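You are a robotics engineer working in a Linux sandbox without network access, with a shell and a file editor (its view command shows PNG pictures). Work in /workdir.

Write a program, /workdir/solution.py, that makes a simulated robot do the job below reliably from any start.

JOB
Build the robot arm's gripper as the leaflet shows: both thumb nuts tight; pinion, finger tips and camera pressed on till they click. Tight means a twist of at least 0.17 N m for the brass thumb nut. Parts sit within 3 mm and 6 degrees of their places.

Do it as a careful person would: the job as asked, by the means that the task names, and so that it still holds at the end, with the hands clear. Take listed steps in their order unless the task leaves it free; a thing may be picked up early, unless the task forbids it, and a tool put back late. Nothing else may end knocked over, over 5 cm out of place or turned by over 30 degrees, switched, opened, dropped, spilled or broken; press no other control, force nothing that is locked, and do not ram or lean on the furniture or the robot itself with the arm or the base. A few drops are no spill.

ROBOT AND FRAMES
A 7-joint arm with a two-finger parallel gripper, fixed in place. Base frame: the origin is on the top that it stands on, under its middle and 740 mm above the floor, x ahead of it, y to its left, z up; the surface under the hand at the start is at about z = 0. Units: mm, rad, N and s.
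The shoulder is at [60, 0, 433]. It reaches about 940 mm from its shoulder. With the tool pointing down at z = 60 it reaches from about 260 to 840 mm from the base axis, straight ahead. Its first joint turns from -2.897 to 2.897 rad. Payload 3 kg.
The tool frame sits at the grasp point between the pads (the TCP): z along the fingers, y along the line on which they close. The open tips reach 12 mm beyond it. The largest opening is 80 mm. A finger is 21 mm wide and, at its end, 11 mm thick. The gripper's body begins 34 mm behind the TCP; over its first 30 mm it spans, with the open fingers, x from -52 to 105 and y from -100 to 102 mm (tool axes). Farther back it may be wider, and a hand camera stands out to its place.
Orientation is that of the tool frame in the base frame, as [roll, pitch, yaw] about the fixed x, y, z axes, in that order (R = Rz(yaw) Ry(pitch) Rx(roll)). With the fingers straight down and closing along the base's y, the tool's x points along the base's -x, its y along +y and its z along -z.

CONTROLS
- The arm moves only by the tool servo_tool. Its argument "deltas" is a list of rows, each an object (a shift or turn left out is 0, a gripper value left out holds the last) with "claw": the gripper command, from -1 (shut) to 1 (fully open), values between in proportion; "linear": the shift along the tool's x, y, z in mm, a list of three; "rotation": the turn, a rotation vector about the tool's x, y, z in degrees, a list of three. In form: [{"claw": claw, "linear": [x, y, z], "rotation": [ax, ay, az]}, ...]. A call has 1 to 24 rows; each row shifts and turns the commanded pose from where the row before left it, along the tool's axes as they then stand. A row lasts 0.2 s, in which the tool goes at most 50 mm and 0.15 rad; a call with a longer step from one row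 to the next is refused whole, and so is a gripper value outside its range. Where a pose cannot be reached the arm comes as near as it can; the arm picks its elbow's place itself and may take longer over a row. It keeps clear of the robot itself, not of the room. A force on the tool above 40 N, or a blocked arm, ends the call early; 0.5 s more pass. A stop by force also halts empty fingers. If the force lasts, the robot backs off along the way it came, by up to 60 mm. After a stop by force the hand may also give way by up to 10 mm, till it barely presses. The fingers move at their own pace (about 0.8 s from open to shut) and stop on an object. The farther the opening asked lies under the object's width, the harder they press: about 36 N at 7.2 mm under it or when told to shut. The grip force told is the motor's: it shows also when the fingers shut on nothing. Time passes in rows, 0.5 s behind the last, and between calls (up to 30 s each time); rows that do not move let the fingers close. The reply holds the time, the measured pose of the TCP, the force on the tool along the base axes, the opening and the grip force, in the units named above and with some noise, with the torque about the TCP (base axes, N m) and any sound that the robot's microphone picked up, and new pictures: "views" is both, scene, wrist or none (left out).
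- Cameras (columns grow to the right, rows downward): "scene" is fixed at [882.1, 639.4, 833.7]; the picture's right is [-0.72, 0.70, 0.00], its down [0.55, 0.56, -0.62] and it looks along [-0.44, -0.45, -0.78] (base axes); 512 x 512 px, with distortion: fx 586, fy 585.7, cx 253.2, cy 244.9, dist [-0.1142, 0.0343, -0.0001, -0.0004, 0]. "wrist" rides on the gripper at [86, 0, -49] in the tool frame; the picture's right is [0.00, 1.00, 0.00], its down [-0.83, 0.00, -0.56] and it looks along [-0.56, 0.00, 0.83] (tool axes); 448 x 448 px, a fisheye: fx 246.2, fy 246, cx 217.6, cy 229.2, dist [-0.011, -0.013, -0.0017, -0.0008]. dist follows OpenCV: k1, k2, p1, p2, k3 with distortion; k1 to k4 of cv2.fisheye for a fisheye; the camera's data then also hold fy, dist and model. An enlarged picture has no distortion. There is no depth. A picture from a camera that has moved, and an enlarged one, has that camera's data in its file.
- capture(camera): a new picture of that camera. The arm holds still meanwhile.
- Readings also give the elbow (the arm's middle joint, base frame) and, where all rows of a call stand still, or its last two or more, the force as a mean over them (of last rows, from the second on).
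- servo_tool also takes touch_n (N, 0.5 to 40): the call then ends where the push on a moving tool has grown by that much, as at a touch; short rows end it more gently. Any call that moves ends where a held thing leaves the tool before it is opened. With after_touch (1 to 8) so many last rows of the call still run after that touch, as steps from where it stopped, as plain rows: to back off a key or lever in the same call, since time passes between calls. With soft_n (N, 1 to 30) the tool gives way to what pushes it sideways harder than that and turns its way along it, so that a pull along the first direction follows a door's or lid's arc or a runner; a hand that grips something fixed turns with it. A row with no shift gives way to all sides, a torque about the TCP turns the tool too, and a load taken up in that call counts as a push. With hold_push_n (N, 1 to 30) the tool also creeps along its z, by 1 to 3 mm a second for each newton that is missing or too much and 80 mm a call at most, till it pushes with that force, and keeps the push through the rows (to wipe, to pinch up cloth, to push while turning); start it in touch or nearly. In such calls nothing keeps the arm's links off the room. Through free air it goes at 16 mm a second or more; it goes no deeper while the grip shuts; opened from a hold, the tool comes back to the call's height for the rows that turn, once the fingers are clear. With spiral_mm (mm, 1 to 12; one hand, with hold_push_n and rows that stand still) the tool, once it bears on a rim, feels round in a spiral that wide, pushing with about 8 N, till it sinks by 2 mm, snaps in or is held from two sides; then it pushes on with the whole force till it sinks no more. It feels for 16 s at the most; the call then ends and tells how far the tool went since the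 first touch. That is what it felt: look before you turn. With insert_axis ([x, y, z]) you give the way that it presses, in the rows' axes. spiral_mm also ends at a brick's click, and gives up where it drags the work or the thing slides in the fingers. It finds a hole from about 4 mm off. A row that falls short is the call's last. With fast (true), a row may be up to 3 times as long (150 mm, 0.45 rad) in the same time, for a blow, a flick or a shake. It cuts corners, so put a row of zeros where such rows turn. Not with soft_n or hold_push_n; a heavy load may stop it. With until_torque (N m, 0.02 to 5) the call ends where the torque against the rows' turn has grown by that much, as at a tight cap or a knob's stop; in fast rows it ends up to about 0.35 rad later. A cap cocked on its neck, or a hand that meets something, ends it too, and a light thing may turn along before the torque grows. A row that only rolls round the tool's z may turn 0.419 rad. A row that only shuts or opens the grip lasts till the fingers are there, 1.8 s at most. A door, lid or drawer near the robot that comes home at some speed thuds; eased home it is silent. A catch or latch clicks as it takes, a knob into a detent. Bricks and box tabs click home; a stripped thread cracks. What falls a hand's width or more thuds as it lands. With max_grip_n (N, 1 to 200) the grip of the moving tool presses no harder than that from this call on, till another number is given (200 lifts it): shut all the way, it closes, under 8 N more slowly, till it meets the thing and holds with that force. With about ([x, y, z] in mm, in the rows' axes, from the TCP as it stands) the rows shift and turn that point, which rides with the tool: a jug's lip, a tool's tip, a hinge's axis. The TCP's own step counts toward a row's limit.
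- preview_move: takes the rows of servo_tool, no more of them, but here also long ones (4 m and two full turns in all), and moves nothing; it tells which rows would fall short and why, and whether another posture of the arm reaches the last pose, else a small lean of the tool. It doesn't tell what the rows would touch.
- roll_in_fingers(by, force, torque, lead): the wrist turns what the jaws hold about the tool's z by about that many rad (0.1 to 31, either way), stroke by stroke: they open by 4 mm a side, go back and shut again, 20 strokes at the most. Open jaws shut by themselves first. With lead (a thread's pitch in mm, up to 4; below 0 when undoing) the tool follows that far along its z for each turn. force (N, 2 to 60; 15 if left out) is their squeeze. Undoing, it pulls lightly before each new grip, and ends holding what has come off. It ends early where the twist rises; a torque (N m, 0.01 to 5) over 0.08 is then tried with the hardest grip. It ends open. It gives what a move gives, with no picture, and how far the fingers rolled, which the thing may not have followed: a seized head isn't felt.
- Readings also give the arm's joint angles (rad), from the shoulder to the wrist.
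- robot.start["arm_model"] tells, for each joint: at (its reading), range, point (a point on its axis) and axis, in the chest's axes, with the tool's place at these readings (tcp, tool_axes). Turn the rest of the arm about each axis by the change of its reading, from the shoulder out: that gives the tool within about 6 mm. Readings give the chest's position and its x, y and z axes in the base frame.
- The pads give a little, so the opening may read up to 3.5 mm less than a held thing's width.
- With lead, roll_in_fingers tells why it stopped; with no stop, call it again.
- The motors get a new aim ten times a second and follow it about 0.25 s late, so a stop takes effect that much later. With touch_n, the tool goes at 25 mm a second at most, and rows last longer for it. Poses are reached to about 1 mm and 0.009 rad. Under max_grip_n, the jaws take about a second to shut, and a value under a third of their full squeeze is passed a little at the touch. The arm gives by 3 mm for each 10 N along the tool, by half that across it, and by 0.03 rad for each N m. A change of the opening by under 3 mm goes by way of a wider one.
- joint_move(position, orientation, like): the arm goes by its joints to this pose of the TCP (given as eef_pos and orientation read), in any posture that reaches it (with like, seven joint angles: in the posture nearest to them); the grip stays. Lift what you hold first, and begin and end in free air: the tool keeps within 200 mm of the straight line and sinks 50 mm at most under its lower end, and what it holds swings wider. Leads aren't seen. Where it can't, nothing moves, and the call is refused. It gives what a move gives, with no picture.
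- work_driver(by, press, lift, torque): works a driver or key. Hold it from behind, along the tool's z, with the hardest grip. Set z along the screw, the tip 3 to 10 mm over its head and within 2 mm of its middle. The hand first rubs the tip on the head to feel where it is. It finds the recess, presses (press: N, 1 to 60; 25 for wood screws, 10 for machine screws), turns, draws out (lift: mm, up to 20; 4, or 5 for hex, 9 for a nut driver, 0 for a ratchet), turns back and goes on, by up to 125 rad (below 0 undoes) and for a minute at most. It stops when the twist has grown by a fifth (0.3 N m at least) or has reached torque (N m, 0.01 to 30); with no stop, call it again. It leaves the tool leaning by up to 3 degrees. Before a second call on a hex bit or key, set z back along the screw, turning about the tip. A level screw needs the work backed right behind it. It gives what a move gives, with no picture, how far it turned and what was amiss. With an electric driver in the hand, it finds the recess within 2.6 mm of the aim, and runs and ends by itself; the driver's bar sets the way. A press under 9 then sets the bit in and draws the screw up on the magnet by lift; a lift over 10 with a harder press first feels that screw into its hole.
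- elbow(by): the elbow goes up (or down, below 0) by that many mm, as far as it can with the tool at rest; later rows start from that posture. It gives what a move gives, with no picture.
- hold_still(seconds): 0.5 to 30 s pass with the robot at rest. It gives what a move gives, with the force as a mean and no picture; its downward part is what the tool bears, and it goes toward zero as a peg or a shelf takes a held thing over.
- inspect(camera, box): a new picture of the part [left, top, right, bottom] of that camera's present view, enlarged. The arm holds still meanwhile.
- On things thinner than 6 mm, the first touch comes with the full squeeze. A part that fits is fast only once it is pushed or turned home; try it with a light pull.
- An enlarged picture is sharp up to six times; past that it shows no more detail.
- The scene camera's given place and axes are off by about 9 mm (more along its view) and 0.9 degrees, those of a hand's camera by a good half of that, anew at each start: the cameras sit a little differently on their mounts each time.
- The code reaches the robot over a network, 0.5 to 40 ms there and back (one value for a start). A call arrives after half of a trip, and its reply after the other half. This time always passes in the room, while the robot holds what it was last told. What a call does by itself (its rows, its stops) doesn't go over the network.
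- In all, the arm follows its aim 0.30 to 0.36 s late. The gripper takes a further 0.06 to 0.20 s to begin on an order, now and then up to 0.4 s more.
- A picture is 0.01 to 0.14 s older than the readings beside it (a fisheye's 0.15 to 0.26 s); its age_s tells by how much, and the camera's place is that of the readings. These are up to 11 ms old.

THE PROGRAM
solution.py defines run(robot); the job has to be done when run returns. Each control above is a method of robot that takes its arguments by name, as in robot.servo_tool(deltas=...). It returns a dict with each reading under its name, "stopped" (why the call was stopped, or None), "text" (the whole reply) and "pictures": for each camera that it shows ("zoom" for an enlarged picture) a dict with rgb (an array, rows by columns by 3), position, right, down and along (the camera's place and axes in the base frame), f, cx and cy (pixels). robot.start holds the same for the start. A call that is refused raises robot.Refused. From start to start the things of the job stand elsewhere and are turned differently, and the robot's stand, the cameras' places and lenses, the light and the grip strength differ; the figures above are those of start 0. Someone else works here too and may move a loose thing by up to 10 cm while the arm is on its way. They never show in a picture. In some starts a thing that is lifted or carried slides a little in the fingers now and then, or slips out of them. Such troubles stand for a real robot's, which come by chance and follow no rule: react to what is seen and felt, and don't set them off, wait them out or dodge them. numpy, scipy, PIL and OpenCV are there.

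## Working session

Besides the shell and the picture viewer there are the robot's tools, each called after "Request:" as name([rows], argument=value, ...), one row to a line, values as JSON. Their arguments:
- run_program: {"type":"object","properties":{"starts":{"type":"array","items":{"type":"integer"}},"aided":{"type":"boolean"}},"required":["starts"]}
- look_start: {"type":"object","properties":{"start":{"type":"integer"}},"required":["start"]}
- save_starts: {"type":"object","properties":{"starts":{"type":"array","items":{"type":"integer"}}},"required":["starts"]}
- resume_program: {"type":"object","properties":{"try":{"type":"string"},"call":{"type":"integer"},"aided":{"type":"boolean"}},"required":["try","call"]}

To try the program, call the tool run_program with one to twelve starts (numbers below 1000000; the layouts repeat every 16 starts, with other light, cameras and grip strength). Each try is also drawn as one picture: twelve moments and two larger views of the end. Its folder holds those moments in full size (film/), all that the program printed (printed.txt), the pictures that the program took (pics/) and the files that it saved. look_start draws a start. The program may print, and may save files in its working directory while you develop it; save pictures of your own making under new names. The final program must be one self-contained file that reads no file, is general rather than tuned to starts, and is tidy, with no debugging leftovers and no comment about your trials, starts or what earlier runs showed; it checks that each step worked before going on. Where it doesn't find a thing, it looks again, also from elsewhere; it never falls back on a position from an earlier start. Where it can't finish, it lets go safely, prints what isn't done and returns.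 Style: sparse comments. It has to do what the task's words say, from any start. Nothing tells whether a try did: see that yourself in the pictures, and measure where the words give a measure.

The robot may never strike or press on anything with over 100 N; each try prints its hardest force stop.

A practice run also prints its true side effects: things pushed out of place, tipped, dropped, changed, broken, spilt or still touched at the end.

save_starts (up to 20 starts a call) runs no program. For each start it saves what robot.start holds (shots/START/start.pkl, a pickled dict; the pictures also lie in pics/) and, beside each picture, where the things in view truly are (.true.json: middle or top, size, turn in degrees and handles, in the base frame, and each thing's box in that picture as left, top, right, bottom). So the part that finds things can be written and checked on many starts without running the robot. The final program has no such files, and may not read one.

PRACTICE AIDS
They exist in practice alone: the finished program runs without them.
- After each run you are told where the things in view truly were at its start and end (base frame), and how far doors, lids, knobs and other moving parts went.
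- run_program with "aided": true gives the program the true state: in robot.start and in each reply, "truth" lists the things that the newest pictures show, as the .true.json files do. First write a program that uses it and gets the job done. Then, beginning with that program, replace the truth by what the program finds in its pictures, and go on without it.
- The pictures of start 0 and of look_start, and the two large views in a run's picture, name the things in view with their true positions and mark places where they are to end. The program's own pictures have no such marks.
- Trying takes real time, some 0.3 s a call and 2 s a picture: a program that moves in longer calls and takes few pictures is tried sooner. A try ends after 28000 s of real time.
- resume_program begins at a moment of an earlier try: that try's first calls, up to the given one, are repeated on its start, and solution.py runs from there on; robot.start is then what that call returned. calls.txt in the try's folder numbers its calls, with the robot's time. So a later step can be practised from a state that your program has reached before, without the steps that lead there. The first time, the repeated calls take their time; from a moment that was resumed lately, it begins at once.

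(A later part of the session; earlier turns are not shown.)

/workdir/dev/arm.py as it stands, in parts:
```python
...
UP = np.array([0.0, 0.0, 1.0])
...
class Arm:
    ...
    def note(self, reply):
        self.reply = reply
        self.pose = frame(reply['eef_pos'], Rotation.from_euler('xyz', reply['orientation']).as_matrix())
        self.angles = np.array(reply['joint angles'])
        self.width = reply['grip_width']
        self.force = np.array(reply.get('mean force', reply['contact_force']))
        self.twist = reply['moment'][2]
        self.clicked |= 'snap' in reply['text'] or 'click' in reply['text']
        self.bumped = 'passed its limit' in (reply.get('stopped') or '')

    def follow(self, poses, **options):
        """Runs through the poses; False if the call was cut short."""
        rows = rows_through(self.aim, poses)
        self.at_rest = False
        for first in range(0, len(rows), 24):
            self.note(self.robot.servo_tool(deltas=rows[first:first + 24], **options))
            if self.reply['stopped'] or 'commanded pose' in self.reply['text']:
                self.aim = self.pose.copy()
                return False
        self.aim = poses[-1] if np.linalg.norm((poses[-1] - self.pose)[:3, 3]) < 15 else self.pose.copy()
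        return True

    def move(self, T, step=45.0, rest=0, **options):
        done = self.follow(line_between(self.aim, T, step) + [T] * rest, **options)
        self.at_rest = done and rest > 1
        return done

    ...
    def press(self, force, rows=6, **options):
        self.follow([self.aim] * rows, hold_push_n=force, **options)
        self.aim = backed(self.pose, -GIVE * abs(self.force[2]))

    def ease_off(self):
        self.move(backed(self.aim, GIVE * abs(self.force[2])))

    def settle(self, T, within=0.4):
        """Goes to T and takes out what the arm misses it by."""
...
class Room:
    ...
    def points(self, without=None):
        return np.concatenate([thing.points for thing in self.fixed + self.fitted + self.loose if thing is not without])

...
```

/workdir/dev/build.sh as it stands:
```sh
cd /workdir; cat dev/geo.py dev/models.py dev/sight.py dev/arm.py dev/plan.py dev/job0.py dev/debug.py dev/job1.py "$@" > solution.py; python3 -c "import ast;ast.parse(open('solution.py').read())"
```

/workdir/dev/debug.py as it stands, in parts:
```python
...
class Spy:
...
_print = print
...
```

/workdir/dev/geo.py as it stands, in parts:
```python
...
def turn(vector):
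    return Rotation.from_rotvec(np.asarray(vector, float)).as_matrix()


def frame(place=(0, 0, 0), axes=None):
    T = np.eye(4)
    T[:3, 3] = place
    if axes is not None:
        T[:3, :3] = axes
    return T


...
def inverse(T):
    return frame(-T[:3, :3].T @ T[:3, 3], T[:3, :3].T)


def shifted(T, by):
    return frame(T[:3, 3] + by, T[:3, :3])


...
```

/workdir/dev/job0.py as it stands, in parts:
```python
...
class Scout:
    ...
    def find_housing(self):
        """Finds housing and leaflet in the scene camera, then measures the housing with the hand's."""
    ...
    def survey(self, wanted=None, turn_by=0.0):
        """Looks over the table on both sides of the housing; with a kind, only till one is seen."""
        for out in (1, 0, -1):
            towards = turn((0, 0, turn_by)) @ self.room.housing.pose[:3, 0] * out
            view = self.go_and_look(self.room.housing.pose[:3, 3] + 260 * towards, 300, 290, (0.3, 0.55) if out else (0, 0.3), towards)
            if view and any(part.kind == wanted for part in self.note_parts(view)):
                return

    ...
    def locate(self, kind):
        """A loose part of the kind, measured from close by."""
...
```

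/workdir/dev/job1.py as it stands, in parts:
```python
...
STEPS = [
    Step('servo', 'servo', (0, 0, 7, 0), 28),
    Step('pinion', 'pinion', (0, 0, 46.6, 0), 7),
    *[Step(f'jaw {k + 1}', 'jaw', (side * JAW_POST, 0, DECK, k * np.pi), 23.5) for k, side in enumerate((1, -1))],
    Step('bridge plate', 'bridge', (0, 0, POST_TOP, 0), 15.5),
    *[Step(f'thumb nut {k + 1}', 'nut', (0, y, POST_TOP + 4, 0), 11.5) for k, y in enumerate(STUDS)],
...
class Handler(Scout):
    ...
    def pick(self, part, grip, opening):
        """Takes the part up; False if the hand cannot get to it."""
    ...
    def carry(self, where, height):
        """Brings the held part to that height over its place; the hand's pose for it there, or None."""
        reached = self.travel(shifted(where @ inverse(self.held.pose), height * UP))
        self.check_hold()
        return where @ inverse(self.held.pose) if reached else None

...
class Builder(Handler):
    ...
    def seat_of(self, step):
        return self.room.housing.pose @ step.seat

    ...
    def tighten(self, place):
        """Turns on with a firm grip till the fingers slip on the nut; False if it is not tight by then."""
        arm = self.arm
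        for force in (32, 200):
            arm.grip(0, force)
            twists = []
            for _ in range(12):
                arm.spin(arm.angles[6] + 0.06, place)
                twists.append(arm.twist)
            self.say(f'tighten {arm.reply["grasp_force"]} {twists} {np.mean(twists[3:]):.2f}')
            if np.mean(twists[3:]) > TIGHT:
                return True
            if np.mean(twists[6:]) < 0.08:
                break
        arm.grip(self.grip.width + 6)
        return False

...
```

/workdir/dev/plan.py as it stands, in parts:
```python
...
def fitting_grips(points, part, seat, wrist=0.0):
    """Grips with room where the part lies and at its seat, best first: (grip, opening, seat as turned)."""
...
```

```bash
cd /workdir; sed -n '/== thumb nut 1/,$p' runs/029_start2/say.txt | cut -c1-170; echo; sed -n '/== thumb nut 1/,$p' runs/029_start9/say.txt | grep -v "^stroke\|^located\|^close\|^down\|^held" | cut -c1-170
```

```text
== thumb nut 1 283.2
located nut [625.4 271.6] -4 0.92 1.0
close [0.2 0.6] -0.016 0.9
down 300.1 [-134.   109.9   16.2] F [-0.1 -0.6  0.4] w 38.7
held [-1.2  0.3  1. ] [-0.002  0.     0.014] 0.86 w 23.6 24.299999999999997
slide [-0.7 -0.1  0.3] [-0.001 -0.008  0.   ] 0.9 0.88 0.84 
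in 319.0 [-0.3 46.3 86.1] F [-0.1  1.   0.1] w 23.6 stopped in row 6: the force on the tool changed by
pressed, left 6.5 320.9 [-0.3 46.3 86. ] F [-4.  -2.7  4.4] w 23.6
stroke 0.01 330.2 [-0.3 45.2 84.9] F [-0.4  2.3 -0.4] w 23.6
stroke 0.03 348.3 [-0.2 45.8 85. ] F [ 0.5 -0.4  0.6] w 24.3
stroke 0.00 366.2 [-0.2 45.8 84.2] F [ 0.1 -0.1 -0.2] w 24.4
stroke -0.02 384.1 [-0.1 45.8 82.6] F [-0.1  0.7  0. ] w 24.3
stroke -0.02 402.1 [ 0.2 46.1 82.6] F [-0.3 -0.3  0.9] w 24.1
stroke 0.01 420.1 [-0.1 45.7 81.9] F [0.2 0.1 0. ] w 23.9
stroke 0.03 438.0 [ 0.  45.9 80.2] F [0.1 0.  1. ] w 24.1
stroke 0.09 455.8 [ 0.2 46.3 79.7] F [-0.4 -0.3  0.1] w 23.8
tighten 25.2 [0.17, 0.22, 0.19, 0.19, 0.19, 0.08, 0.04, 0.07, 0.19, 0.26, 0.29, 0.22] 0.17 477.9 [-0.2 46.2 80. ] F [ 1.1 -0.9  0.3] w 23.5
tighten 43.0 [0.4, 0.44, 0.36, 0.41, 0.4, 0.33, 0.27, 0.25, 0.12, 0.16, 0.12, 0.17] 0.25 490.7 [ 0.2 45.9 79.8] F [-0.6 -0.4 -0.3] w 23.1
seated [-0.2  0.2] -0.051 0.92 [(array([ 0.2, 46. , 71.3]), -48.0, 0)]
== thumb nut 2 494.4
located nut [309.9 317.8] 8 0.93 1.0
close [-0.6  0.3] -0.012 0.95
down 511.2 [  54.7 -146.1   14.6] F [-0.3  0.1 -0.1] w 38.0
held [-0.2  0.  -1. ] [ 0.001 -0.002  0.015] 0.89 w 23.3 24.207531163629422
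slide [-0.5  0.   0.3] [-0.     0.004  0.   ] 0.6 0.87 0.86 
in 527.5 [  0.6 -46.1  84. ] F [-0.7 -0.5 -0.1] w 23.3 stopped in row 6: the force on the tool changed by
pressed, left 6.5 529.4 [  0.6 -46.1  84. ] F [-1.2 -3.1  4.3] w 23.3
stroke 0.04 538.8 [  0.1 -45.2  83.5] F [ 0.5 -4.2  1.3] w 24.0
stroke 0.02 556.7 [ -0.3 -46.1  82.7] F [-1.   0.4  0.2] w 23.7
stroke -0.01 574.7 [  0.2 -46.   81.7] F [-0.4 -0.4  0.2] w 24.1
stroke -0.01 592.7 [ -0.1 -45.7  80.7] F [ 1.  -1.   0.8] w 24.3
stroke -0.01 610.7 [ -0.2 -45.9  80.2] F [ 0.3 -0.3  0.5] w 23.9
stroke 0.03 628.7 [ -0.1 -46.   79.1] F [ 0.4 -0.6 -0.1] w 23.9
stroke -0.03 646.6 [ -0.  -45.9  78.7] F [ 1.  -0.8 -1.1] w 24.1
stroke 0.08 664.6 [ -0.3 -46.2  78. ] F [-0.3  1.2  0. ] w 24.4
tighten 28.7 [0.16, 0.14, 0.11, 0.03, 0.11, 0.22, 0.16, 0.33, 0.28, 0.4, 0.19, 0.28] 0.22 685.9 [ -0.2 -45.9  77.8] F [-0.4  0.2  1.2] w 23.4
seated [-0.4 -0.1] -0.005 0.83 [(array([ -0. , -45.9,  71.3]), 9.0, 0)]
== finger tip 1 689.9
located tip [553.1 154.8] 26 0.9 1.0
close [-1.   0.2] 0.006 0.85
down 705.6 [ -0.6 140.8  20.2] F [ 0.  -0.5 -0.4] w 29.8
held [ 0.3 -0.1  0.8] [ 0.002 -0.002  0.04 ] 0.57 w 14.3 15.000000000000005
slide [-0.1  0.1  0. ] [ 0.001 -0.003 -0.003] 0.2 0.98 1.0 
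in 716.1 [ 37.7   0.4 108.7] F [-0.5 -0.8  0.8] w 14.3 stopped in row 5: the force on the tool changed by
pressed, left 0.6 718.0 [37.5 -0.1 99. ] F [0.1 0.3 0.1] w 14.3
pressed 9, left -1.1 719.8 [37.5 -0.5 97.3] F [-2.3  0.4  7.3] w 14.3 heard: snap
seated [0.7 0.2] 0.044 0.85 [(array([37.6, -0. , 90.3]), 47.0, 0)]
== finger tip 2 724.2
located tip [648.8 410.5] 97 0.92 1.0
close [-0.5 -0.2] 0.0 0.85
down 740.2 [-248.1   28.9   18.8] F [1.  0.8 0.6] w 29.0
held [1.  0.3 0.7] [-0.002 -0.    -0.004] 0.59 w 14.5 15.000000000000005
slide [-0.7 -0.   0.3] [ 0.001  0.003 -0.002] 0.8 0.9 1.0 
in 752.6 [-39.1  -1.   98.7] F [ 0.5 -1.9  3.3] w 14.5
pressed, left -0.4 754.5 [-38.8  -0.6  97.9] F [ 1.8 -1.5  3.9] w 14.5 heard: snap
seated [0.1 0.6] -0.006 0.84 [(array([-38.8,   0.1,  90.3]), 45.0, 0)]
== camera 759.3
located camera [581.8 291.3] 49 0.6 0.98
close [-0.5  0.5] 0.003 0.69
down 774.3 [-117.6   65.2   27.2] F [ 0.2  0.6 -0.9] w 32.3
held [-0.5  0.1  0.3] [ 0.    -0.003  0.018] 0.56 w 16.7 18.000000000000004
slide [-0.2  0.5  0.1] [-0.004  0.003  0.006] 0.7 0.77 0.6 
in 790.1 [50.6 46.8 73.3] F [-0.2 -0.5  0.6] w 16.7 stopped in row 4: the force on the tool changed by
pressed, left 8.7 792.0 [50.5 48.  70.3] F [1.8 0.4 1.3] w 16.7
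pressed 9, left -0.4 793.8 [50.4 48.1 61.2] F [3.6 0.3 1.8] w 16.7
pressed 14, left -0.5 795.7 [50.3 48.1 61.1] F [ 1.  -0.8 12.4] w 16.7
pressed 20, left -0.5 797.6 [50.1 48.2 61.1] F [-1.2 -2.2 19.4] w 16.7
slide [-0.2  0.5  0.2] [-0.003  0.001  0.005] 0.7 0.77 0.64 
in 808.7 [50.  48.1 61.5] F [ 4.6  0.4 -2.6] w 16.7 heard: snap stopped in row 7: the force on the tool changed by
pressed, left -0.1 810.5 [50.  48.1 61.5] F [ 2.4 -1.   5. ] w 16.7
seated [-0.1  0.2] 0.018 0.81 [(array([50.4, 48. , 48.3]), 136.0, 0)]
!! finished 10 817.0

== thumb nut 1 292.9
slide [ 0.1  0.1 -0.1] [-0.001 -0.    -0.   ] 0.2 0.98 0.93 
in 323.4 [ 1.3 45.9 90. ] F [0.2 0.6 0.9] w 23.0 stopped in row 4: the force on the tool changed by
pressed, left 10.7 325.3 [ 1.2 45.8 90. ] F [0.1 1.  3.9] w 23.0
SPIRAL, left 6.1 332.1 [-1.4 46.  85.4] F [0.2 0.8 7.3] w 23.0 stopped in row 6: it sank and bears again, or is h
tighten 30.8 [0.19, 0.17, 0.07, 0.15, 0.19, 0.29, 0.27, 0.37, 0.35, 0.36, 0.3, 0.19] 0.27 526.6 [-0.2 45.8 79.2] F [0.4 0.  0.4] w 23.9
seated [-0.9  0.3] -0.008 0.87 [(array([-0.1, 46.1, 71.2]), -124.0, 0)]
== thumb nut 2 530.3
slide [-0.3  0.1  0.2] [-0.    -0.002 -0.   ] 0.4 0.94 0.91 
in 561.8 [  0.2 -45.9  89.1] F [-0.8 -0.6  0.1] w 23.6 stopped in row 4: the force on the tool changed by
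pressed, left 10.5 563.7 [  0.1 -45.7  88.9] F [-3.2 -1.2  4. ] w 23.6
SPIRAL, left 6.4 570.6 [ -0.8 -46.   84.8] F [ 0.2 -0.2  7.5] w 23.2 stopped in row 6: it sank and bears again, or is h
tighten 31.2 [0.13, 0.12, 0.29, 0.3, 0.26, 0.29, 0.28, 0.31, 0.21, 0.18, 0.17, 0.17] 0.24 783.8 [ -0.2 -46.   78.5] F [0.5 1.  0. ] w 23.9
seated [-0.6 -0. ] 0.026 0.88 [(array([ -0. , -45.9,  71.2]), -127.0, 0)]
== finger tip 1 787.9
slide [ 0.4 -0.1 -0.1] [-0.001 -0.009  0.002] 0.5 1.0 1.0 
in 819.4 [38.7  0.2 97. ] F [ 0.4 -0.4  1. ] w 14.5
pressed, left -1.0 821.3 [38.3  0.9 96.2] F [-0.5 -0.6  4.3] w 14.5 heard: snap
seated [0.  0.4] -0.011 0.85 [(array([37.9,  0.2, 90.2]), 179.0, 0)]
== finger tip 2 825.6
slide [-0.   0.1  0. ] [-0.    -0.002  0.002] 0.1 1.0 1.0 
in 860.8 [-38.1   0.9  96.6] F [0.2 0.1 0.3] w 14.7 heard: snap stopped in row 7: the force on the tool changed by
pressed, left -0.4 862.7 [-38.    1.2  96.5] F [-1.2 -0.3  4.9] w 14.7
seated [0.2 0. ] 0.005 0.85 [(array([-38.1,   0.1,  90.2]), 0.0, 0)]
== camera 867.5
slide [ 0.1 -0.1 -0.1] [-0.     0.005 -0.001] 0.3 0.77 0.8 
in 899.3 [50.8 47.6 73.1] F [1.5 0.5 0.6] w 17.0 stopped in row 4: the force on the tool changed by
pressed, left 6.3 901.2 [50.1 48.9 68.3] F [-0.4  2.4  1.3] w 17.0
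pressed 9, left -0.6 903.1 [50.3 48.9 61.4] F [-1.1  3.6  3.4] w 17.0
pressed 14, left -0.7 905.0 [50.4 49.  61.3] F [-5.3  2.1 13.1] w 17.0
pressed 20, left -0.7 906.9 [50.5 49.  61.3] F [-7.8  1.2 19.5] w 17.0
slide [ 0.1 -0.2 -0.1] [ 0.     0.005 -0.003] 0.3 0.77 0.79 
in 914.9 [50.2 47.7 73.4] F [ 0.3 -0.8  1.1] w 17.0 stopped in row 4: the force on the tool changed by
pressed, left 11.3 916.8 [50.5 47.7 73.3] F [-0.7 -0.1  4.2] w 17.0
SPIRAL, left -0.5 920.9 [49.9 49.4 61.5] F [-0.8  0.1  6.4] w 17.0 heard: snap stopped in row 6: it sank and bears again, or is h
seated [-0.1  0.1] 0.019 0.82 [(array([49.9, 48.2, 48.2]), -89.0, 0)]
!! finished 10 927.3
```

View /workdir/runs/029_start2/film.png

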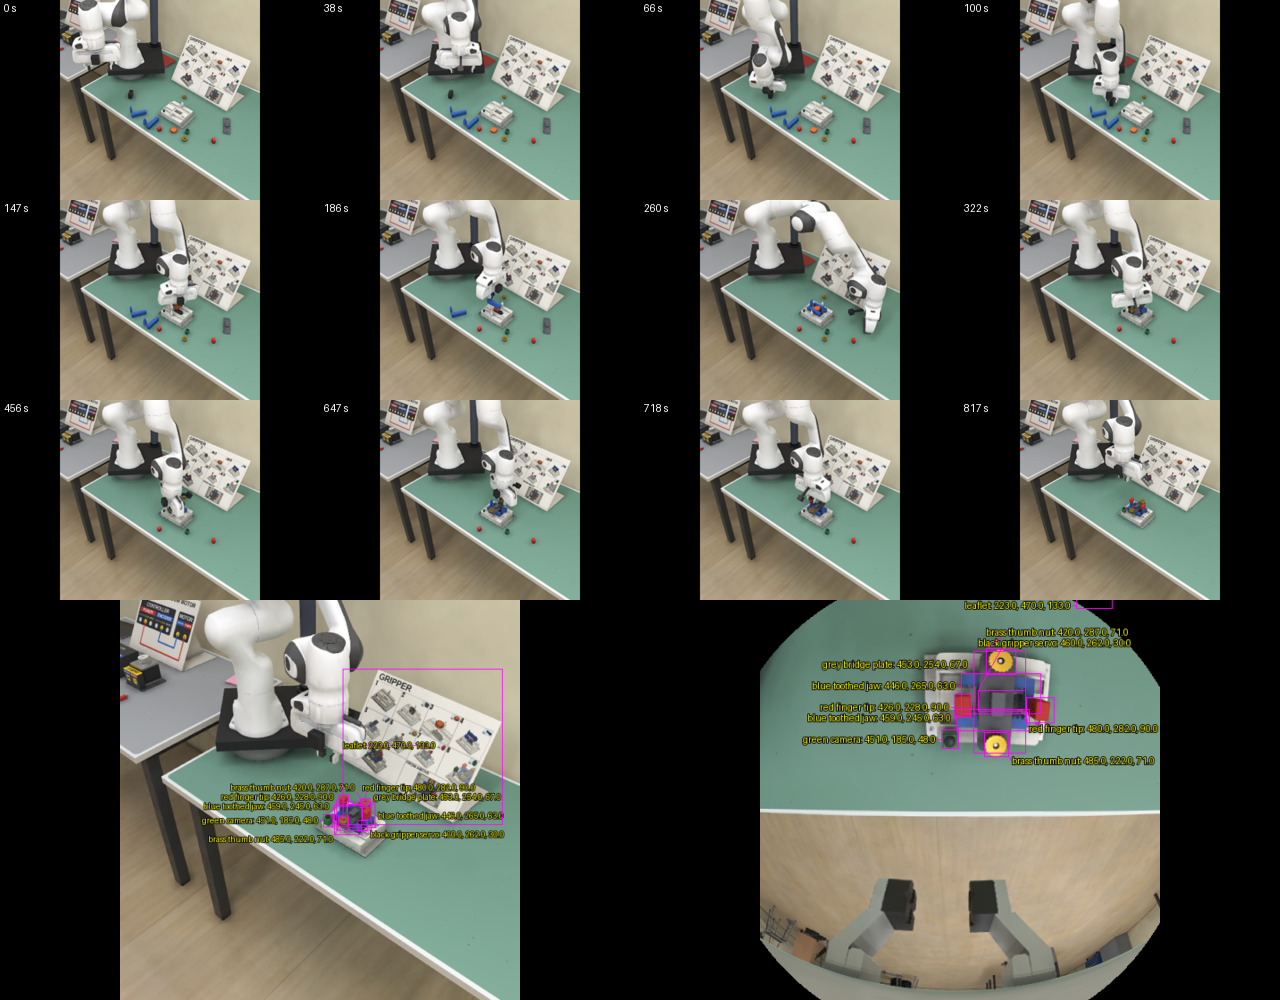

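```bash
cd /workdir; for r in 029_start2 029_start9; do tail -24 runs/$r/spy.txt | sed "s/{'position.*]}//; s/orientation: //; s/contact_//; s/| joints allow[^|]*//; s/joint angles[^|]*//; s/eef_pos: //; s/servo_tool//; s/grip_width/w/; s/grasp_force/g/" | cut -c1-330; echo; done
```

```text
456 inspect {'camera': 'wrist', 'box': [132, 250, 273, 391]} rows=0 | 2.45 times; it has an f, cx and cy of its own
457  {} rows=3 | time: 787.6 | [451.7, 187.5, 77.7] | [3.14, 0.0, 2.379] | force: [-0.3, 0.8, -0.9] | mean force: [-0.12, 0.34, -0.23] | moment: [0.01, 0.0, 0.0] | w: 16.7 | g: 44.1 | 
458  {} rows=3 | time: 788.8 | [450.6, 185.6, 77.4] | [3.14, 0.0, 2.379] | force: [0.6, 0.2, 0.4] | mean force: [-0.32, -0.22, -0.14] | moment: [0.0, 0.0, 0.01] | w: 16.7 | g: 44.2 | 
459  {'touch_n': 4} rows=6 | time: 790.1 | [450.0, 185.7, 73.0] | [3.14, 0.0, 2.379] | force: [-0.2, -0.5, 0.6] | moment: [0.02, 0.01, 0.04] | w: 16.7 | g: 43.6 | | stopped in row 4: the force on the tool changed by as much as was asked; the commanded pose now lies on the row's line, as far along as the tool got
460  {'hold_push_n': 5} rows=6 | time: 792.0 | [450.9, 184.9, 70.0] | [3.138, 0.001, 2.379] | force: [2.6, 0.0, 0.6] | mean force: [1.78, 0.44, 1.26] | moment: [0.02, -0.13, -0.04] | w: 16.7 | g: 43.3 | 
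461  {'hold_push_n': 9} rows=6 | time: 793.8 | [451.0, 184.9, 60.9] | [3.138, 0.001, 2.377] | force: [2.8, -0.2, 3.4] | mean force: [3.64, 0.31, 1.76] | moment: [0.01, -0.08, -0.04] | w: 16.7 | g: 44.3 | 
462  {'hold_push_n': 14} rows=6 | time: 795.7 | [451.1, 185.0, 60.8] | [3.14, 0.0, 2.379] | force: [1.0, -0.3, 13.8] | mean force: [1.03, -0.82, 12.45] | moment: [0.0, 0.07, -0.03] | w: 16.7 | g: 44.1 | 
463  {'hold_push_n': 20} rows=6 | time: 797.6 | [451.3, 185.1, 60.8] | [3.14, 0.0, 2.379] | force: [-1.3, -1.8, 19.8] | mean force: [-1.22, -2.16, 19.41] | moment: [-0.03, 0.1, -0.02] | w: 16.7 | g: 43.7 | 
464  {} rows=1 | time: 798.4 | [451.1, 185.0, 60.9] | [3.14, 0.001, 2.377] | force: [2.2, -0.5, 2.7] | moment: [0.0, -0.02, -0.03] | w: 16.7 | g: 44.1 | 
465  {'touch_n': 15} rows=5 | time: 800.1 | [449.9, 186.3, 79.7] | [-3.138, -0.005, 2.377] | force: [0.8, 0.2, -0.2] | moment: [0.0, 0.01, -0.04] | w: 16.7 | g: 44.2 | 
466  {'touch_n': 8} rows=3 | time: 801.4 | [450.1, 186.4, 79.9] | [-3.139, -0.005, 2.377] | force: [0.4, -0.3, 0.2] | mean force: [0.03, 0.14, -0.34] | moment: [0.0, 0.01, 0.02] | w: 16.7 | g: 43.9 | 
467 inspect {'camera': 'wrist', 'box': [132, 250, 273, 391]} rows=0 | 2.45 times; it has an f, cx and cy of its own
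468  {} rows=3 | time: 802.7 | [450.2, 185.3, 75.6] | [-3.139, -0.005, 2.377] | force: [-0.6, -0.6, -0.2] | mean force: [-0.21, 0.13, -0.05] | moment: [0.0, 0.01, 0.05] | w: 16.7 | g: 44.1 | 
469  {} rows=3 | time: 804.0 | [450.2, 186.2, 77.5] | [-3.14, -0.005, 2.368] | force: [-0.2, 0.8, -0.1] | mean force: [0.03, -0.05, 0.05] | moment: [0.0, 0.01, 0.0] | w: 16.7 | g: 43.3 | 
470  {} rows=3 | time: 805.2 | [450.2, 185.2, 77.3] | [-3.14, -0.005, 2.377] | force: [0.9, -0.4, 0.2] | mean force: [-0.06, -0.09, 0.02] | moment: [-0.01, -0.02, 0.01] | w: 16.7 | g: 43.8 | 
471  {} rows=3 | time: 806.5 | [451.3, 186.4, 77.3] | [-3.14, -0.005, 2.377] | force: [-0.3, -0.4, -0.2] | mean force: [0.15, 0.49, -0.31] | moment: [0.0, 0.02, 0.02] | w: 16.7 | g: 43.4 | 
472  {'touch_n': 4} rows=7 | time: 808.7 | [451.3, 185.2, 61.2] | [-3.14, -0.003, 2.375] | force: [4.6, 0.4, -2.6] | moment: [-0.04, 0.0, -0.01] | w: 16.7 | g: 43.9 | | heard: snap | stopped in row 7: the force on the tool changed by as much as was asked; the commanded pose now lies on the row's line, as far along as the tool go
473  {'hold_push_n': 5} rows=6 | time: 810.5 | [451.3, 185.2, 61.2] | [-3.14, -0.003, 2.375] | force: [1.5, -1.0, 5.8] | mean force: [2.39, -1.01, 5.01] | moment: [-0.03, 0.07, -0.03] | w: 16.7 | g: 43.9 | 
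474  {} rows=1 | time: 811.4 | [451.3, 185.2, 61.2] | [-3.14, -0.003, 2.375] | force: [3.6, -0.3, 0.5] | moment: [-0.05, 0.02, 0.01] | w: 16.7 | g: 43.8 | 
475  {'max_grip_n': 200} rows=1 | time: 812.7 | [450.4, 184.9, 61.2] | [-3.14, -0.003, 2.367] | force: [0.1, 0.3, 0.0] | mean force: [0.85, -0.04, -0.06] | moment: [-0.01, 0.01, 0.01] | w: 23.7 | g: 0.0 | 
476  {} rows=6 | time: 814.5 | [450.0, 183.3, 145.2] | [-3.138, -0.003, 2.367] | force: [0.7, -0.4, 0.3] | moment: [0.0, -0.02, 0.0] | w: 23.7 | g: 0.0 | 
477 hold_still {'seconds': 0.5} rows=0 | time: 815.5 | [449.9, 183.4, 144.9] | [-3.14, -0.003, 2.367] | force: [-0.3, 0.5, -0.4] | mean force: [-0.08, 0.01, 0.11] | moment: [0.0, -0.01, 0.0] | w: 23.7 | g: 0.0 | 
478 inspect {'camera': 'wrist', 'box': [161, 160, 264, 262]} rows=0 | 4.16 times; it has an f, cx and cy of its own
479  {} rows=3 | time: 817.0 | [453.7, 183.0, 259.8] | [-3.14, -0.003, 2.367] | force: [-0.7, -0.5, 0.9] | moment: [0.01, 0.01, 0.01] | w: 23.7 | g: 0.1 | 

471  {'touch_n': 8} rows=7 | time: 895.1 | [550.3, 187.9, 81.6] | [-3.14, -0.005, -1.553] | force: [-1.3, 0.5, 0.0] | mean force: [-0.06, -0.03, -0.28] | moment: [0.02, -0.02, 0.0] | w: 17.0 | g: 31.2 | 
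472 inspect {'camera': 'wrist', 'box': [160, 253, 292, 385]} rows=0 | 2.69 times; it has an f, cx and cy of its own
473  {} rows=3 | time: 896.6 | [550.3, 188.2, 78.5] | [-3.14, -0.005, -1.553] | force: [-0.6, 0.6, 0.0] | mean force: [-0.09, 0.05, -0.2] | moment: [0.0, -0.02, -0.03] | w: 17.0 | g: 30.6 | 
474  {} rows=3 | time: 897.9 | [550.4, 187.5, 77.6] | [-3.14, 0.003, -1.546] | force: [-0.7, 0.2, -0.3] | mean force: [-0.05, 0.17, -0.25] | moment: [-0.01, 0.0, -0.05] | w: 17.0 | g: 30.7 | 
475  {'touch_n': 4} rows=6 | time: 899.3 | [550.9, 187.4, 72.9] | [-3.14, 0.003, -1.546] | force: [1.5, 0.5, 0.6] | moment: [-0.03, 0.03, 0.0] | w: 17.0 | g: 30.8 | | stopped in row 4: the force on the tool changed by as much as was asked; the commanded pose now lies on the row's line, as far along as the tool got
476  {'hold_push_n': 5} rows=6 | time: 901.2 | [550.2, 188.7, 68.1] | [-3.14, 0.007, -1.546] | force: [-0.6, 4.1, 1.1] | mean force: [-0.44, 2.4, 1.27] | moment: [0.16, 0.0, -0.01] | w: 17.0 | g: 30.9 | 
477  {'hold_push_n': 9} rows=6 | time: 903.1 | [550.4, 188.7, 61.2] | [3.141, 0.005, -1.546] | force: [-3.3, 2.6, 7.1] | mean force: [-1.14, 3.61, 3.39] | moment: [-0.02, 0.08, -0.04] | w: 17.0 | g: 31.2 | 
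478  {'hold_push_n': 14} rows=6 | time: 905.0 | [550.5, 188.8, 61.1] | [3.141, 0.003, -1.544] | force: [-5.6, 1.2, 14.8] | mean force: [-5.31, 2.06, 13.12] | moment: [-0.05, 0.14, -0.01] | w: 17.0 | g: 30.9 | 
479  {'hold_push_n': 20} rows=6 | time: 906.9 | [550.6, 188.8, 61.1] | [3.141, 0.003, -1.544] | force: [-8.9, 2.4, 21.3] | mean force: [-7.82, 1.2, 19.54] | moment: [-0.1, 0.19, -0.02] | w: 17.0 | g: 31.2 | 
480  {} rows=1 | time: 907.8 | [550.3, 188.8, 61.2] | [-3.14, 0.003, -1.546] | force: [-1.3, 2.1, 4.9] | moment: [-0.01, 0.01, -0.02] | w: 17.0 | g: 30.5 | 
481  {'touch_n': 15} rows=5 | time: 909.5 | [549.8, 188.2, 79.4] | [-3.14, 0.003, -1.546] | force: [-0.3, -0.1, -0.4] | moment: [0.01, -0.01, 0.0] | w: 17.0 | g: 31.4 | 
482  {'touch_n': 8} rows=3 | time: 910.8 | [549.8, 186.9, 79.5] | [-3.14, 0.003, -1.546] | force: [-0.1, 0.6, -0.4] | mean force: [-0.11, -0.01, -0.03] | moment: [-0.01, 0.01, 0.0] | w: 17.0 | g: 31.1 | 
483 inspect {'camera': 'wrist', 'box': [160, 253, 292, 385]} rows=0 | 2.69 times; it has an f, cx and cy of its own
484  {} rows=3 | time: 912.3 | [549.8, 187.3, 75.0] | [-3.135, -0.004, -1.546] | force: [0.6, -0.5, -0.6] | mean force: [0.28, -0.11, -0.11] | moment: [-0.01, 0.02, 0.02] | w: 17.0 | g: 30.5 | 
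485  {} rows=3 | time: 913.6 | [550.0, 187.4, 77.1] | [-3.14, 0.004, -1.546] | force: [0.5, 0.0, -1.0] | mean force: [0.01, 0.07, 0.0] | moment: [0.01, 0.02, 0.01] | w: 17.0 | g: 31.5 | 
486  {'touch_n': 4} rows=7 | time: 914.9 | [550.3, 187.5, 73.2] | [-3.14, 0.004, -1.546] | force: [0.3, -0.8, 1.1] | moment: [0.0, 0.01, -0.02] | w: 17.0 | g: 30.9 | | stopped in row 4: the force on the tool changed by as much as was asked; the commanded pose now lies on the row's line, as far along as the tool got
487  {'hold_push_n': 5} rows=6 | time: 916.8 | [550.6, 187.5, 73.1] | [-3.14, 0.004, -1.546] | force: [-0.3, -0.4, 4.7] | mean force: [-0.71, -0.13, 4.16] | moment: [0.02, 0.03, 0.01] | w: 17.0 | g: 30.9 | 
488  {'hold_push_n': 10, 'spiral_mm': 3} rows=6 | time: 920.9 | [550.0, 189.2, 61.3] | [3.14, -0.005, -1.548] | force: [-0.5, 0.4, 0.5] | mean force: [-0.83, 0.09, 6.38] | moment: [0.03, 0.0, 0.0] | w: 17.0 | g: 30.7 | | the tool went since the first touch: [-0.6, 1.9, -11.7] | heard: snap | stopped in row 6: it sank and bears a
489  {} rows=1 | time: 921.8 | [550.0, 189.2, 61.3] | [3.14, -0.005, -1.548] | force: [0.8, -0.1, -3.2] | moment: [0.05, -0.02, -0.02] | w: 17.0 | g: 31.0 | 
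490  {'max_grip_n': 200} rows=1 | time: 922.9 | [549.9, 189.2, 63.3] | [3.14, -0.005, -1.548] | force: [0.5, -0.3, -0.7] | mean force: [0.73, 0.17, -0.78] | moment: [-0.01, 0.01, -0.01] | w: 24.1 | g: 0.0 | 
491  {} rows=6 | time: 924.8 | [549.4, 189.0, 147.3] | [3.14, -0.005, -1.548] | force: [-0.6, 0.7, -0.1] | moment: [-0.01, 0.01, -0.01] | w: 24.1 | g: 0.0 | 
492 hold_still {'seconds': 0.5} rows=0 | time: 925.8 | [549.6, 189.1, 147.4] | [3.14, -0.005, -1.548] | force: [1.3, 0.8, 0.7] | mean force: [0.02, 0.09, 0.08] | moment: [-0.01, -0.02, 0.0] | w: 24.1 | g: 0.0 | 
493 inspect {'camera': 'wrist', 'box': [173, 165, 270, 263]} rows=0 | 4.41 times; it has an f, cx and cy of its own
494  {} rows=3 | time: 927.3 | [550.4, 187.5, 259.8] | [3.14, -0.005, -1.55] | force: [-0.8, 0.2, 0.0] | moment: [0.01, 0.0, 0.02] | w: 24.1 | g: 0.0 | 
```

```bash
cd /workdir; cat > dev/exp_snap.py <<'E'

def run(robot):
    b=Builder(Spy(robot)); arm=b.arm
    b.find_housing(); b.survey()
    step=STEPS[-1]; seat=b.seat_of(step); part=b.locate('camera')
    grip,opening,seat=fitting_grips(b.room.points(without=part),part,seat,0)[0]
    b.pick(part,grip,opening); b.carry(seat,50)
    P=seat@inverse(b.held.pose)
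    def show(tag):
        r=arm.reply; heard=[l for l in r['text'].split('\n') if l.startswith('heard')]
        return f"{tag}:{(arm.pose-P)[:3,3].round(1)} F{arm.force.round(0)}{heard or ''}"
    for k,(mode,off) in enumerate([('push',(0,0)),('move',(0,0)),('push',(0.8,0)),('move',(0.8,0)),('push',(0,0.8)),('move',(0,-0.8)),('push',(-.8,0)),('push',(0,-0.8)),('push',(0,0)),('move',(0,0))]):
        out=[]; Q=shifted(P,(*off,0))
        arm.settle(shifted(Q,16*UP)); arm.clicked=False
        arm.move(shifted(Q,-1.5*UP),3,touch_n=4); out.append(show('in'))
        if mode=='push':
            for f in (5,9,14):
                if not arm.clicked: arm.press(f); out.append(show(f'p{f}'))
        else:
            if not arm.clicked: arm.move(shifted(arm.aim,((P-arm.aim)[2,3]-3)*UP),2,touch_n=12); out.append(show('m12'))
        arm.ease_off()
        for n in range(8):
            arm.move(shifted(arm.aim,1.5*UP),rest=2); out.append(f'{(arm.pose-P)[2,3]:.1f}/{arm.force[2]:.0f}'+('H' if 'heard' in arm.reply['text'] else ''))
            if (arm.pose-P)[2,3]>3: break
        _print(k,mode,off,' '.join(out))
        arm.move(shifted(P,20*UP),5)
E
sh dev/build.sh dev/exp_snap.py
```

```text
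(no output)
```

Request:
run_program(starts=[9], aided=true)

```text
start 9: the program ran to its end; ended at 234 s after 167 calls; force stops 0; side effects: gr camera is still touched; picture: runs/030_start9/film.png
truly, at the start (base frame, mm): black gripper servo middle [728.0, 74.0, 23.0], turned 68.0 degrees; blue toothed jaw middle [534.0, 269.0, 29.0], turned -67.0 degrees; blue toothed jaw middle [830.0, 207.0, 29.0], turned -86.0 degrees; grey bridge plate middle [375.0, 219.0, 8.0], turned -73.0 degrees; orange pinion middle [606.0, 79.0, 6.0], turned 164.0 degrees; red finger tip middle [597.0, 252.0, 12.0], turned 180.0 degrees; red finger tip middle [645.0, 143.0, 12.0], turned -64.0 degrees; brass thumb nut middle [417.0, 26.0, 7.0], turned 20.0 degrees; brass thumb nut middle [287.0, 310.0, 7.0], turned 165.0 degrees; green camera middle [440.0, 287.0, 14.0], turned -112.0 degrees; leaflet middle [543.0, -173.0, 133.0], turned -167.0 degrees
truly, at the end (base frame, mm): black gripper servo middle [728.0, 74.0, 23.0], turned 68.0 degrees; blue toothed jaw middle [534.0, 269.0, 29.0], turned -67.0 degrees; blue toothed jaw middle [830.0, 207.0, 29.0], turned -86.0 degrees; grey bridge plate middle [375.0, 219.0, 8.0], turned -73.0 degrees; orange pinion middle [606.0, 79.0, 6.0], turned 164.0 degrees; red finger tip middle [597.0, 252.0, 12.0], turned 180.0 degrees; red finger tip middle [645.0, 143.0, 12.0], turned -64.0 degrees; brass thumb nut middle [417.0, 26.0, 7.0], turned 20.0 degrees; brass thumb nut middle [287.0, 310.0, 7.0], turned 165.0 degrees; green camera middle [548.0, 187.0, 68.0], turned -88.0 degrees; leaflet middle [543.0, -173.0, 133.0], turned -167.0 degrees
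0 push (0, 0) in:[ 0.8 -0.2 -0. ] F[ 3. -2. -3.]['heard: snap'] 2.4/-1H 3.0/-1 4.8/-2
1 move (0, 0) in:[0.8 0.  0.4] F[ 0. -0.  1.] m12:[ 1.   0.  -0.1] F[ 1. -0.  0.]['heard: snap'] 1.9/-1H 2.4/-1 4.0/-1
2 push (0.8, 0) in:[0.7 0.2 4.1] F[ 2.  0. -1.] p5:[ 0.9 -0.2  0.1] F[ 4. -1.  2.]['heard: snap'] 0.1/-1 1.7/-1H 3.6/-1
3 move (0.8, 0) in:[0.6 0.1 0.1] F[ 2. -2. -2.] m12:[ 0.6  0.  -0.2] F[ 2. -2.  3.] -0.1/-1 2.0/-1 3.7/-1
4 push (0, 0.8) in:[0.4 0.2 4.3] F[ 2. -2. -1.] p5:[ 0.3  0.3 -0.2] F[ 3. -2.  2.] p9:[ 0.4  0.3 -0.2] F[ 1. -4.  8.] p14:[ 0.5  0.4 -0.2] F[-1. -4. 13.] -0.2/2 1.3/-0 1.9/-1 2.4/-2 4.2/-2
5 move (0, -0.8) in:[0.3 0.  1.1] F[ 3. -1.  0.] m12:[ 0.6 -0.1  0.4] F[3. 0. 6.]['heard: snap'] 0.4/-2 1.8/-1H 3.1/-2
6 push (-0.8, 0) in:[-1.  -0.6 12.1] F[ 0. -0.  2.] p5:[ 0.4 -0.2  9.2] F[2. 0. 2.] p9:[0.5 0.1 0.3] F[3. 0. 3.] p14:[0.7 0.2 0.3] F[-1. -2. 13.] 0.4/0 1.4/-1 2.9/-2 4.2/-2
7 push (0, -0.8) in:[ 0.2 -0.5  6. ] F[ 3.  4. -1.] p5:[ 0.3 -0.3  1.1] F[2. 2. 2.] p9:[ 0.6 -0.4  0.2] F[-1.  1.  8.] p14:[ 0.8 -0.3  0.2] F[-1. -0. 13.] 0.3/1 0.7/-2 2.4/-3 3.7/-2
8 push (0, 0) in:[ 0.5 -0.1  3.7] F[ 2. -0.  0.] p5:[ 0.3 -0.1  0.3] F[ 3. -0.  2.] p9:[0.4 0.  0.3] F[ 0. -1.  8.] p14:[0.5 0.  0.2] F[-1. -1. 13.] 0.3/1 1.5/-0 2.4/-2 3.5/-2
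9 move (0, 0) in:[0.2 0.1 0.7] F[ 4. -1. -2.] m12:[0.5 0.  0.4] F[ 2. -2.  5.]['heard: snap'] 0.4/-2 2.3/-1H 3.1/-1
```

```bash
cd /workdir; grep -o "heard: [a-z ]*" runs/030_start9/spy.txt | sort | uniq -c; cat > dev/exp_snap.py <<'E'

def run(robot):
    b=Builder(Spy(robot)); arm=b.arm
    b.find_housing(); b.survey()
    step=STEPS[-1]; seat=b.seat_of(step); part=b.locate('camera')
    grip,opening,seat=fitting_grips(b.room.points(without=part),part,seat,0)[0]
    b.pick(part,grip,opening); b.carry(seat,50)
    P=seat@inverse(b.held.pose)
    def show(tag):
        r=arm.reply; heard=[l[7:] for l in r['text'].split('\n') if l.startswith('heard')]
        return f"{tag}:{(arm.pose-P)[:3,3].round(1)}F{arm.force.round(0)}{heard or ''}".replace('. ',' ').replace('  ',' ')
    offs=[(0,0),(0,0.8),(-.8,0),(0,-0.8),(1.5,0),(0.8,0.8),(0.8,-0.8),(0.6,0),(0.6,0),(0.6,0),(-.5,.5),(1.5,-.8)]
    for k,off in enumerate(offs):
        out=[]; Q=shifted(P,(*off,0))
        arm.settle(shifted(Q,16*UP)); arm.clicked=False
        arm.move(shifted(Q,-1.5*UP),3,touch_n=4); out.append(show('in'))
        for f in (5,6,6):
            if not arm.clicked and ((arm.pose-P)[2,3]>0.6 or arm.force[2]<3): arm.press(f); out.append(show(f'p{f}'))
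        A=arm.aim
        moves=[('x',frame((1.5,0,0))),('x',frame((-1.5,0,0))),('y',frame((0,1.5,0))),('y',frame((0,-1.5,0))),('0',np.eye(4))]
        turns=[('yaw',frame(axes=turn((0,0,.05)))),('yaw',frame(axes=turn((0,0,-.05)))),('0',np.eye(4))]
        tilts=[('tx',frame(axes=turn((.03,0,0)))),('tx',frame(axes=turn((-.03,0,0)))),('ty',frame(axes=turn((0,.03,0)))),('ty',frame(axes=turn((0,-.03,0)))),('0',np.eye(4))]
        for tag,D in (moves+turns+tilts if k%2 else turns+tilts+moves):
            if arm.clicked: break
            C=frame(seat[:3,3]); arm.move(C@D@inverse(C)@A,rest=2); out.append(show(tag) if arm.clicked else tag)
        arm.move(shifted(arm.pose,0.0*UP),rest=2); out.append(show('rest'))
        for n in range(12):
            arm.move(shifted(arm.aim,0.5*UP),rest=3); out.append(f'{(arm.pose-P)[2,3]:.1f}/{arm.force[2]:.1f}'+('H' if 'heard' in arm.reply['text'] else ''))
            if (arm.pose-P)[2,3]>1.5: break
        _print(k,off,' '.join(out))
        arm.move(shifted(P,20*UP),5)
E
sh dev/build.sh dev/exp_snap.py
```

```text
      5 heard: pop
      3 heard: snap
      2 heard: snap 
```

Request:
run_program(starts=[9], aided=true)

```text
start 9: the program ran to its end; ended at 460 s after 324 calls; force stops 0; side effects: gr camera is still touched; picture: runs/031_start9/film.png
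truly, at the start (base frame, mm): black gripper servo middle [728.0, 74.0, 23.0], turned 68.0 degrees; blue toothed jaw middle [534.0, 269.0, 29.0], turned -67.0 degrees; blue toothed jaw middle [830.0, 207.0, 29.0], turned -86.0 degrees; grey bridge plate middle [375.0, 219.0, 8.0], turned -73.0 degrees; orange pinion middle [606.0, 79.0, 6.0], turned 164.0 degrees; red finger tip middle [597.0, 252.0, 12.0], turned 180.0 degrees; red finger tip middle [645.0, 143.0, 12.0], turned -64.0 degrees; brass thumb nut middle [417.0, 26.0, 7.0], turned 20.0 degrees; brass thumb nut middle [287.0, 310.0, 7.0], turned 165.0 degrees; green camera middle [440.0, 287.0, 14.0], turned -112.0 degrees; leaflet middle [543.0, -173.0, 133.0], turned -167.0 degrees
truly, at the end (base frame, mm): black gripper servo middle [728.0, 74.0, 23.0], turned 68.0 degrees; blue toothed jaw middle [534.0, 269.0, 29.0], turned -67.0 degrees; blue toothed jaw middle [830.0, 207.0, 29.0], turned -86.0 degrees; grey bridge plate middle [375.0, 219.0, 8.0], turned -73.0 degrees; orange pinion middle [606.0, 79.0, 6.0], turned 164.0 degrees; red finger tip middle [597.0, 252.0, 12.0], turned 180.0 degrees; red finger tip middle [645.0, 143.0, 12.0], turned -64.0 degrees; brass thumb nut middle [417.0, 26.0, 7.0], turned 20.0 degrees; brass thumb nut middle [287.0, 310.0, 7.0], turned 165.0 degrees; green camera middle [547.0, 188.0, 66.0], turned -88.0 degrees; leaflet middle [543.0, -173.0, 133.0], turned -167.0 degrees
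0 (0, 0) in:[ 0.5 0.1 11 ]F[ 2 -1 -0.] p5:[ 1.2 0.4 10 ]F[-0 -1 4.] p6:[1.4 0 4.3]F[ 3 -0 1.] p6:[ 1.2 0 -0.7]F[ 4 -0 2.] yaw yaw 0 tx tx ty ty 0 x x y y 0 rest:[ 1.3 0.3 -0.8]F[ 2 -1 3.] -0.8/2.9 -0.7/0.8 -0.4/-1.2 0.5/0.1 0.9/-1.1 1.0/-0.5 1.2/-0.0 1.6/-0.8
1 (0, 0.8) in:[-0.7 0.8 11.2]F[1 0 1.] p5:[-0.3 1 11.1]F[-1 -0 4.] p6:[ 0.4 1.2 11.1]F[-1 -0 6.] p6:[ 0.7 0.6 10.3]F[0 0 5.] x x y y 0 yaw yaw 0 tx tx ty ty 0 rest:[ 1.2 -0.1 9.1]F[ 5 -0 -0.] 9.4/-1.1
2 (-0.8, 0) in:[-0.8 0.7 11.2]F[1 0 0.] p5:[-0.4 0.9 11.1]F[-1 -0 5.] p6:[-0.4 0.7 11.3]F[-0 0 5.] p6:[-0.2 0.5 11.3]F[-0 0 6.] yaw yaw 0 tx tx ty ty 0 x x y y 0 rest:[1.2 0.3 8.8]F[3 0 1.] 9.0/-0.7
3 (0, -0.8) in:[-0.4 -1 11.1]F[-0 -1 1.] p5:[-0.1 -0.9 11 ]F[-1 -0 5.] p6:[ 0.9 -0.6 9.9]F[-0 -0 5.] p6:[ 1.3 -0.2 5.1]F[3 1 1.] x x y y 0 yaw yaw 0 tx tx ty ty 0 rest:[ 1.2 -0.5 4.6]F[6 2 1.] 4.5/0.1
4 (1.5, 0) in:[ 1.3 -0.2 0.3]F[2 1 0.] p5:[ 1.3 -0.1 -0.4]F[3 1 4.] yaw yaw 0 tx tx ty ty 0 x x y y 0 rest:[ 1.3 -0.3 -0.7]F[4 2 3.] -0.6/0.3 -0.7/1.1 -0.6/0.7 -0.3/-1.3 0.7/0.3 1.1/-1.1 1.2/-1.1 1.4/-0.8 2.2/-2.7
5 (0.8, 0.8) in:[ 1.7 -0.3 0 ]F[1 1 3.] p5:[ 1.7 -0.4 -0.5]F[1 1 4.] x x y y 0 yaw yaw 0 tx tx ty ty 0 rest:[ 1.4 -0.4 -0.5]F[2 2 3.] -0.4/0.1 -0.4/0.3 -0.4/-0.0 -0.4/0.2 0.8/-0.8 0.9/-0.2 1.2/-1.3 2.0/-1.5
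6 (0.8, -0.8) in:[ 1.2 -0.5 3.4]F[ 2 3 -2.] p5:[ 1.2 -0.3 -0.4]F[2 3 2.] p6:[ 1.2 -0.3 -0.4]F[1 3 6.] yaw yaw 0 tx tx ty ty 0 x x y y 0 rest:[ 1.3 -0.5 -0.2]F[ 3 4 -1.] -0.1/-0.4 0.6/0.3 0.7/0.8 0.9/-0.5 1.0/-0.4 1.4/-1.4 1.7/-0.6
7 (0.6, 0) in:[ 0.9 -0.6 1.6]F[ 2 2 -1.] p5:[ 1.2 -0.1 -0.1]F[3 1 4.]['snap'] rest:[ 1.2 0 -0.1]F[3 0 1.] -0.1/1.6 -0.1/0.9 -0.1/-1.3 1.0/0.1H 1.1/-0.7 1.2/-0.1 1.5/-1.0
8 (0.6, 0) in:[ 1.4 0 -0.1]F[ 1 0 -3.]['snap'] rest:[ 1.4 0 -0.1]F[ 1 0 -3.] -0.1/-3.5 2.3/-0.7H
9 (0.6, 0) in:[-0 -0.1 11.1]F[ 0 -0 -1.] p5:[0.7 0.1 7 ]F[ 3 -0 2.] p6:[ 0.6 -0.2 1.3]F[ 4 -0 1.] p6:[ 1.1 0.1 -0.1]F[ 3 -1 5.] x x y y 0 yaw yaw 0 tx tx ty ty 0 rest:[ 0.9 0 -0.4]F[ 2 -1 4.] -0.3/0.9 -0.3/1.2 -0.2/-0.1 0.5/-0.3 0.9/-0.1 0.9/0.0 1.9/-1.1
10 (-0.5, 0.5) in:[-0.7 0.3 11.6]F[1 0 1.] p5:[-0.4 0.3 11.5]F[-1 0 4.] p6:[-0  0.7 11.5]F[-1 -1 6.] p6:[0.9 0.3 6.6]F[ 3 -2 2.] yaw yaw 0 tx tx ty ty 0 x x y y 0 rest:[0.6 0.1 4.8]F[ 5 -2 1.] 4.6/0.4
11 (1.5, -0.8) in:[1.2 0.1 1 ]F[ 1 -1 0.] p5:[1.2 0 0 ]F[ 3 -0 4.]['snap'] rest:[1.2 0 0 ]F[ 3 -0 4.] 0.0/4.1 0.0/1.6 0.0/-0.7 0.0/-0.9 0.0/-3.3 0.0/-3.4 1.9/-0.8H
```

```bash
cd /workdir; cat > dev/exp_snap.py <<'E'

def run(robot):
    b=Builder(Spy(robot)); arm=b.arm
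    b.find_housing(); b.survey()
    step=STEPS[-1]; seat=b.seat_of(step); part=b.locate('camera')
    grip,opening,seat=fitting_grips(b.room.points(without=part),part,seat,0)[0]
    b.pick(part,grip,opening); b.carry(seat,50)
    P=seat@inverse(b.held.pose)
    def show(tag):
        r=arm.reply; heard=[l[7:] for l in r['text'].split('\n') if l.startswith('heard')]
        return f"{tag}:{(arm.pose-P)[:3,3].round(1)}F{arm.force.round(0)}{heard or ''}".replace('. ',' ').replace('  ',' ')
    def z(h): return shifted(arm.aim,((P-arm.aim)[2,3]+h)*UP)
    def centre():
        for _ in range(3):
            arm.move(arm.aim,rest=3)
            if np.hypot(*arm.force[:2])<0.8: break
            arm.move(shifted(arm.aim,arm.force*(.15,.15,0)),rest=3)
    arm.settle(shifted(P,16*UP))
    arm.move(shifted(P,6*UP),3,touch_n=4); _print(show('in'))
    if (arm.pose-P)[2,3]>9: arm.press(10,spiral_mm=3); _print(show('spiral'))
    for k,(h,stepmm,cen) in enumerate([(4,.3,1)]*3+[(4,1,1)]*3+[(4,3,1)]*4+[(4,.3,0)]*3+[(4,3,0)]*4+[(2,.3,0)]*3+[(2,1,0)]*3+[(9,3,0)]*3):
        out=[]
        arm.move(z(3),3,rest=2); arm.move(z(h),3,rest=2); centre()
        if not cen: arm.move(shifted(arm.aim,0.6*np.array([np.cos(2.4*k),np.sin(2.4*k),0])),rest=3)
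        out.append(show('top')); arm.clicked=False
        arm.move(z(-2.5),stepmm,rest=3); out.append(show('dn'))
        _print(k,h,stepmm,cen,' '.join(out))
E
sh dev/build.sh dev/exp_snap.py
```

```text
(no output)
```

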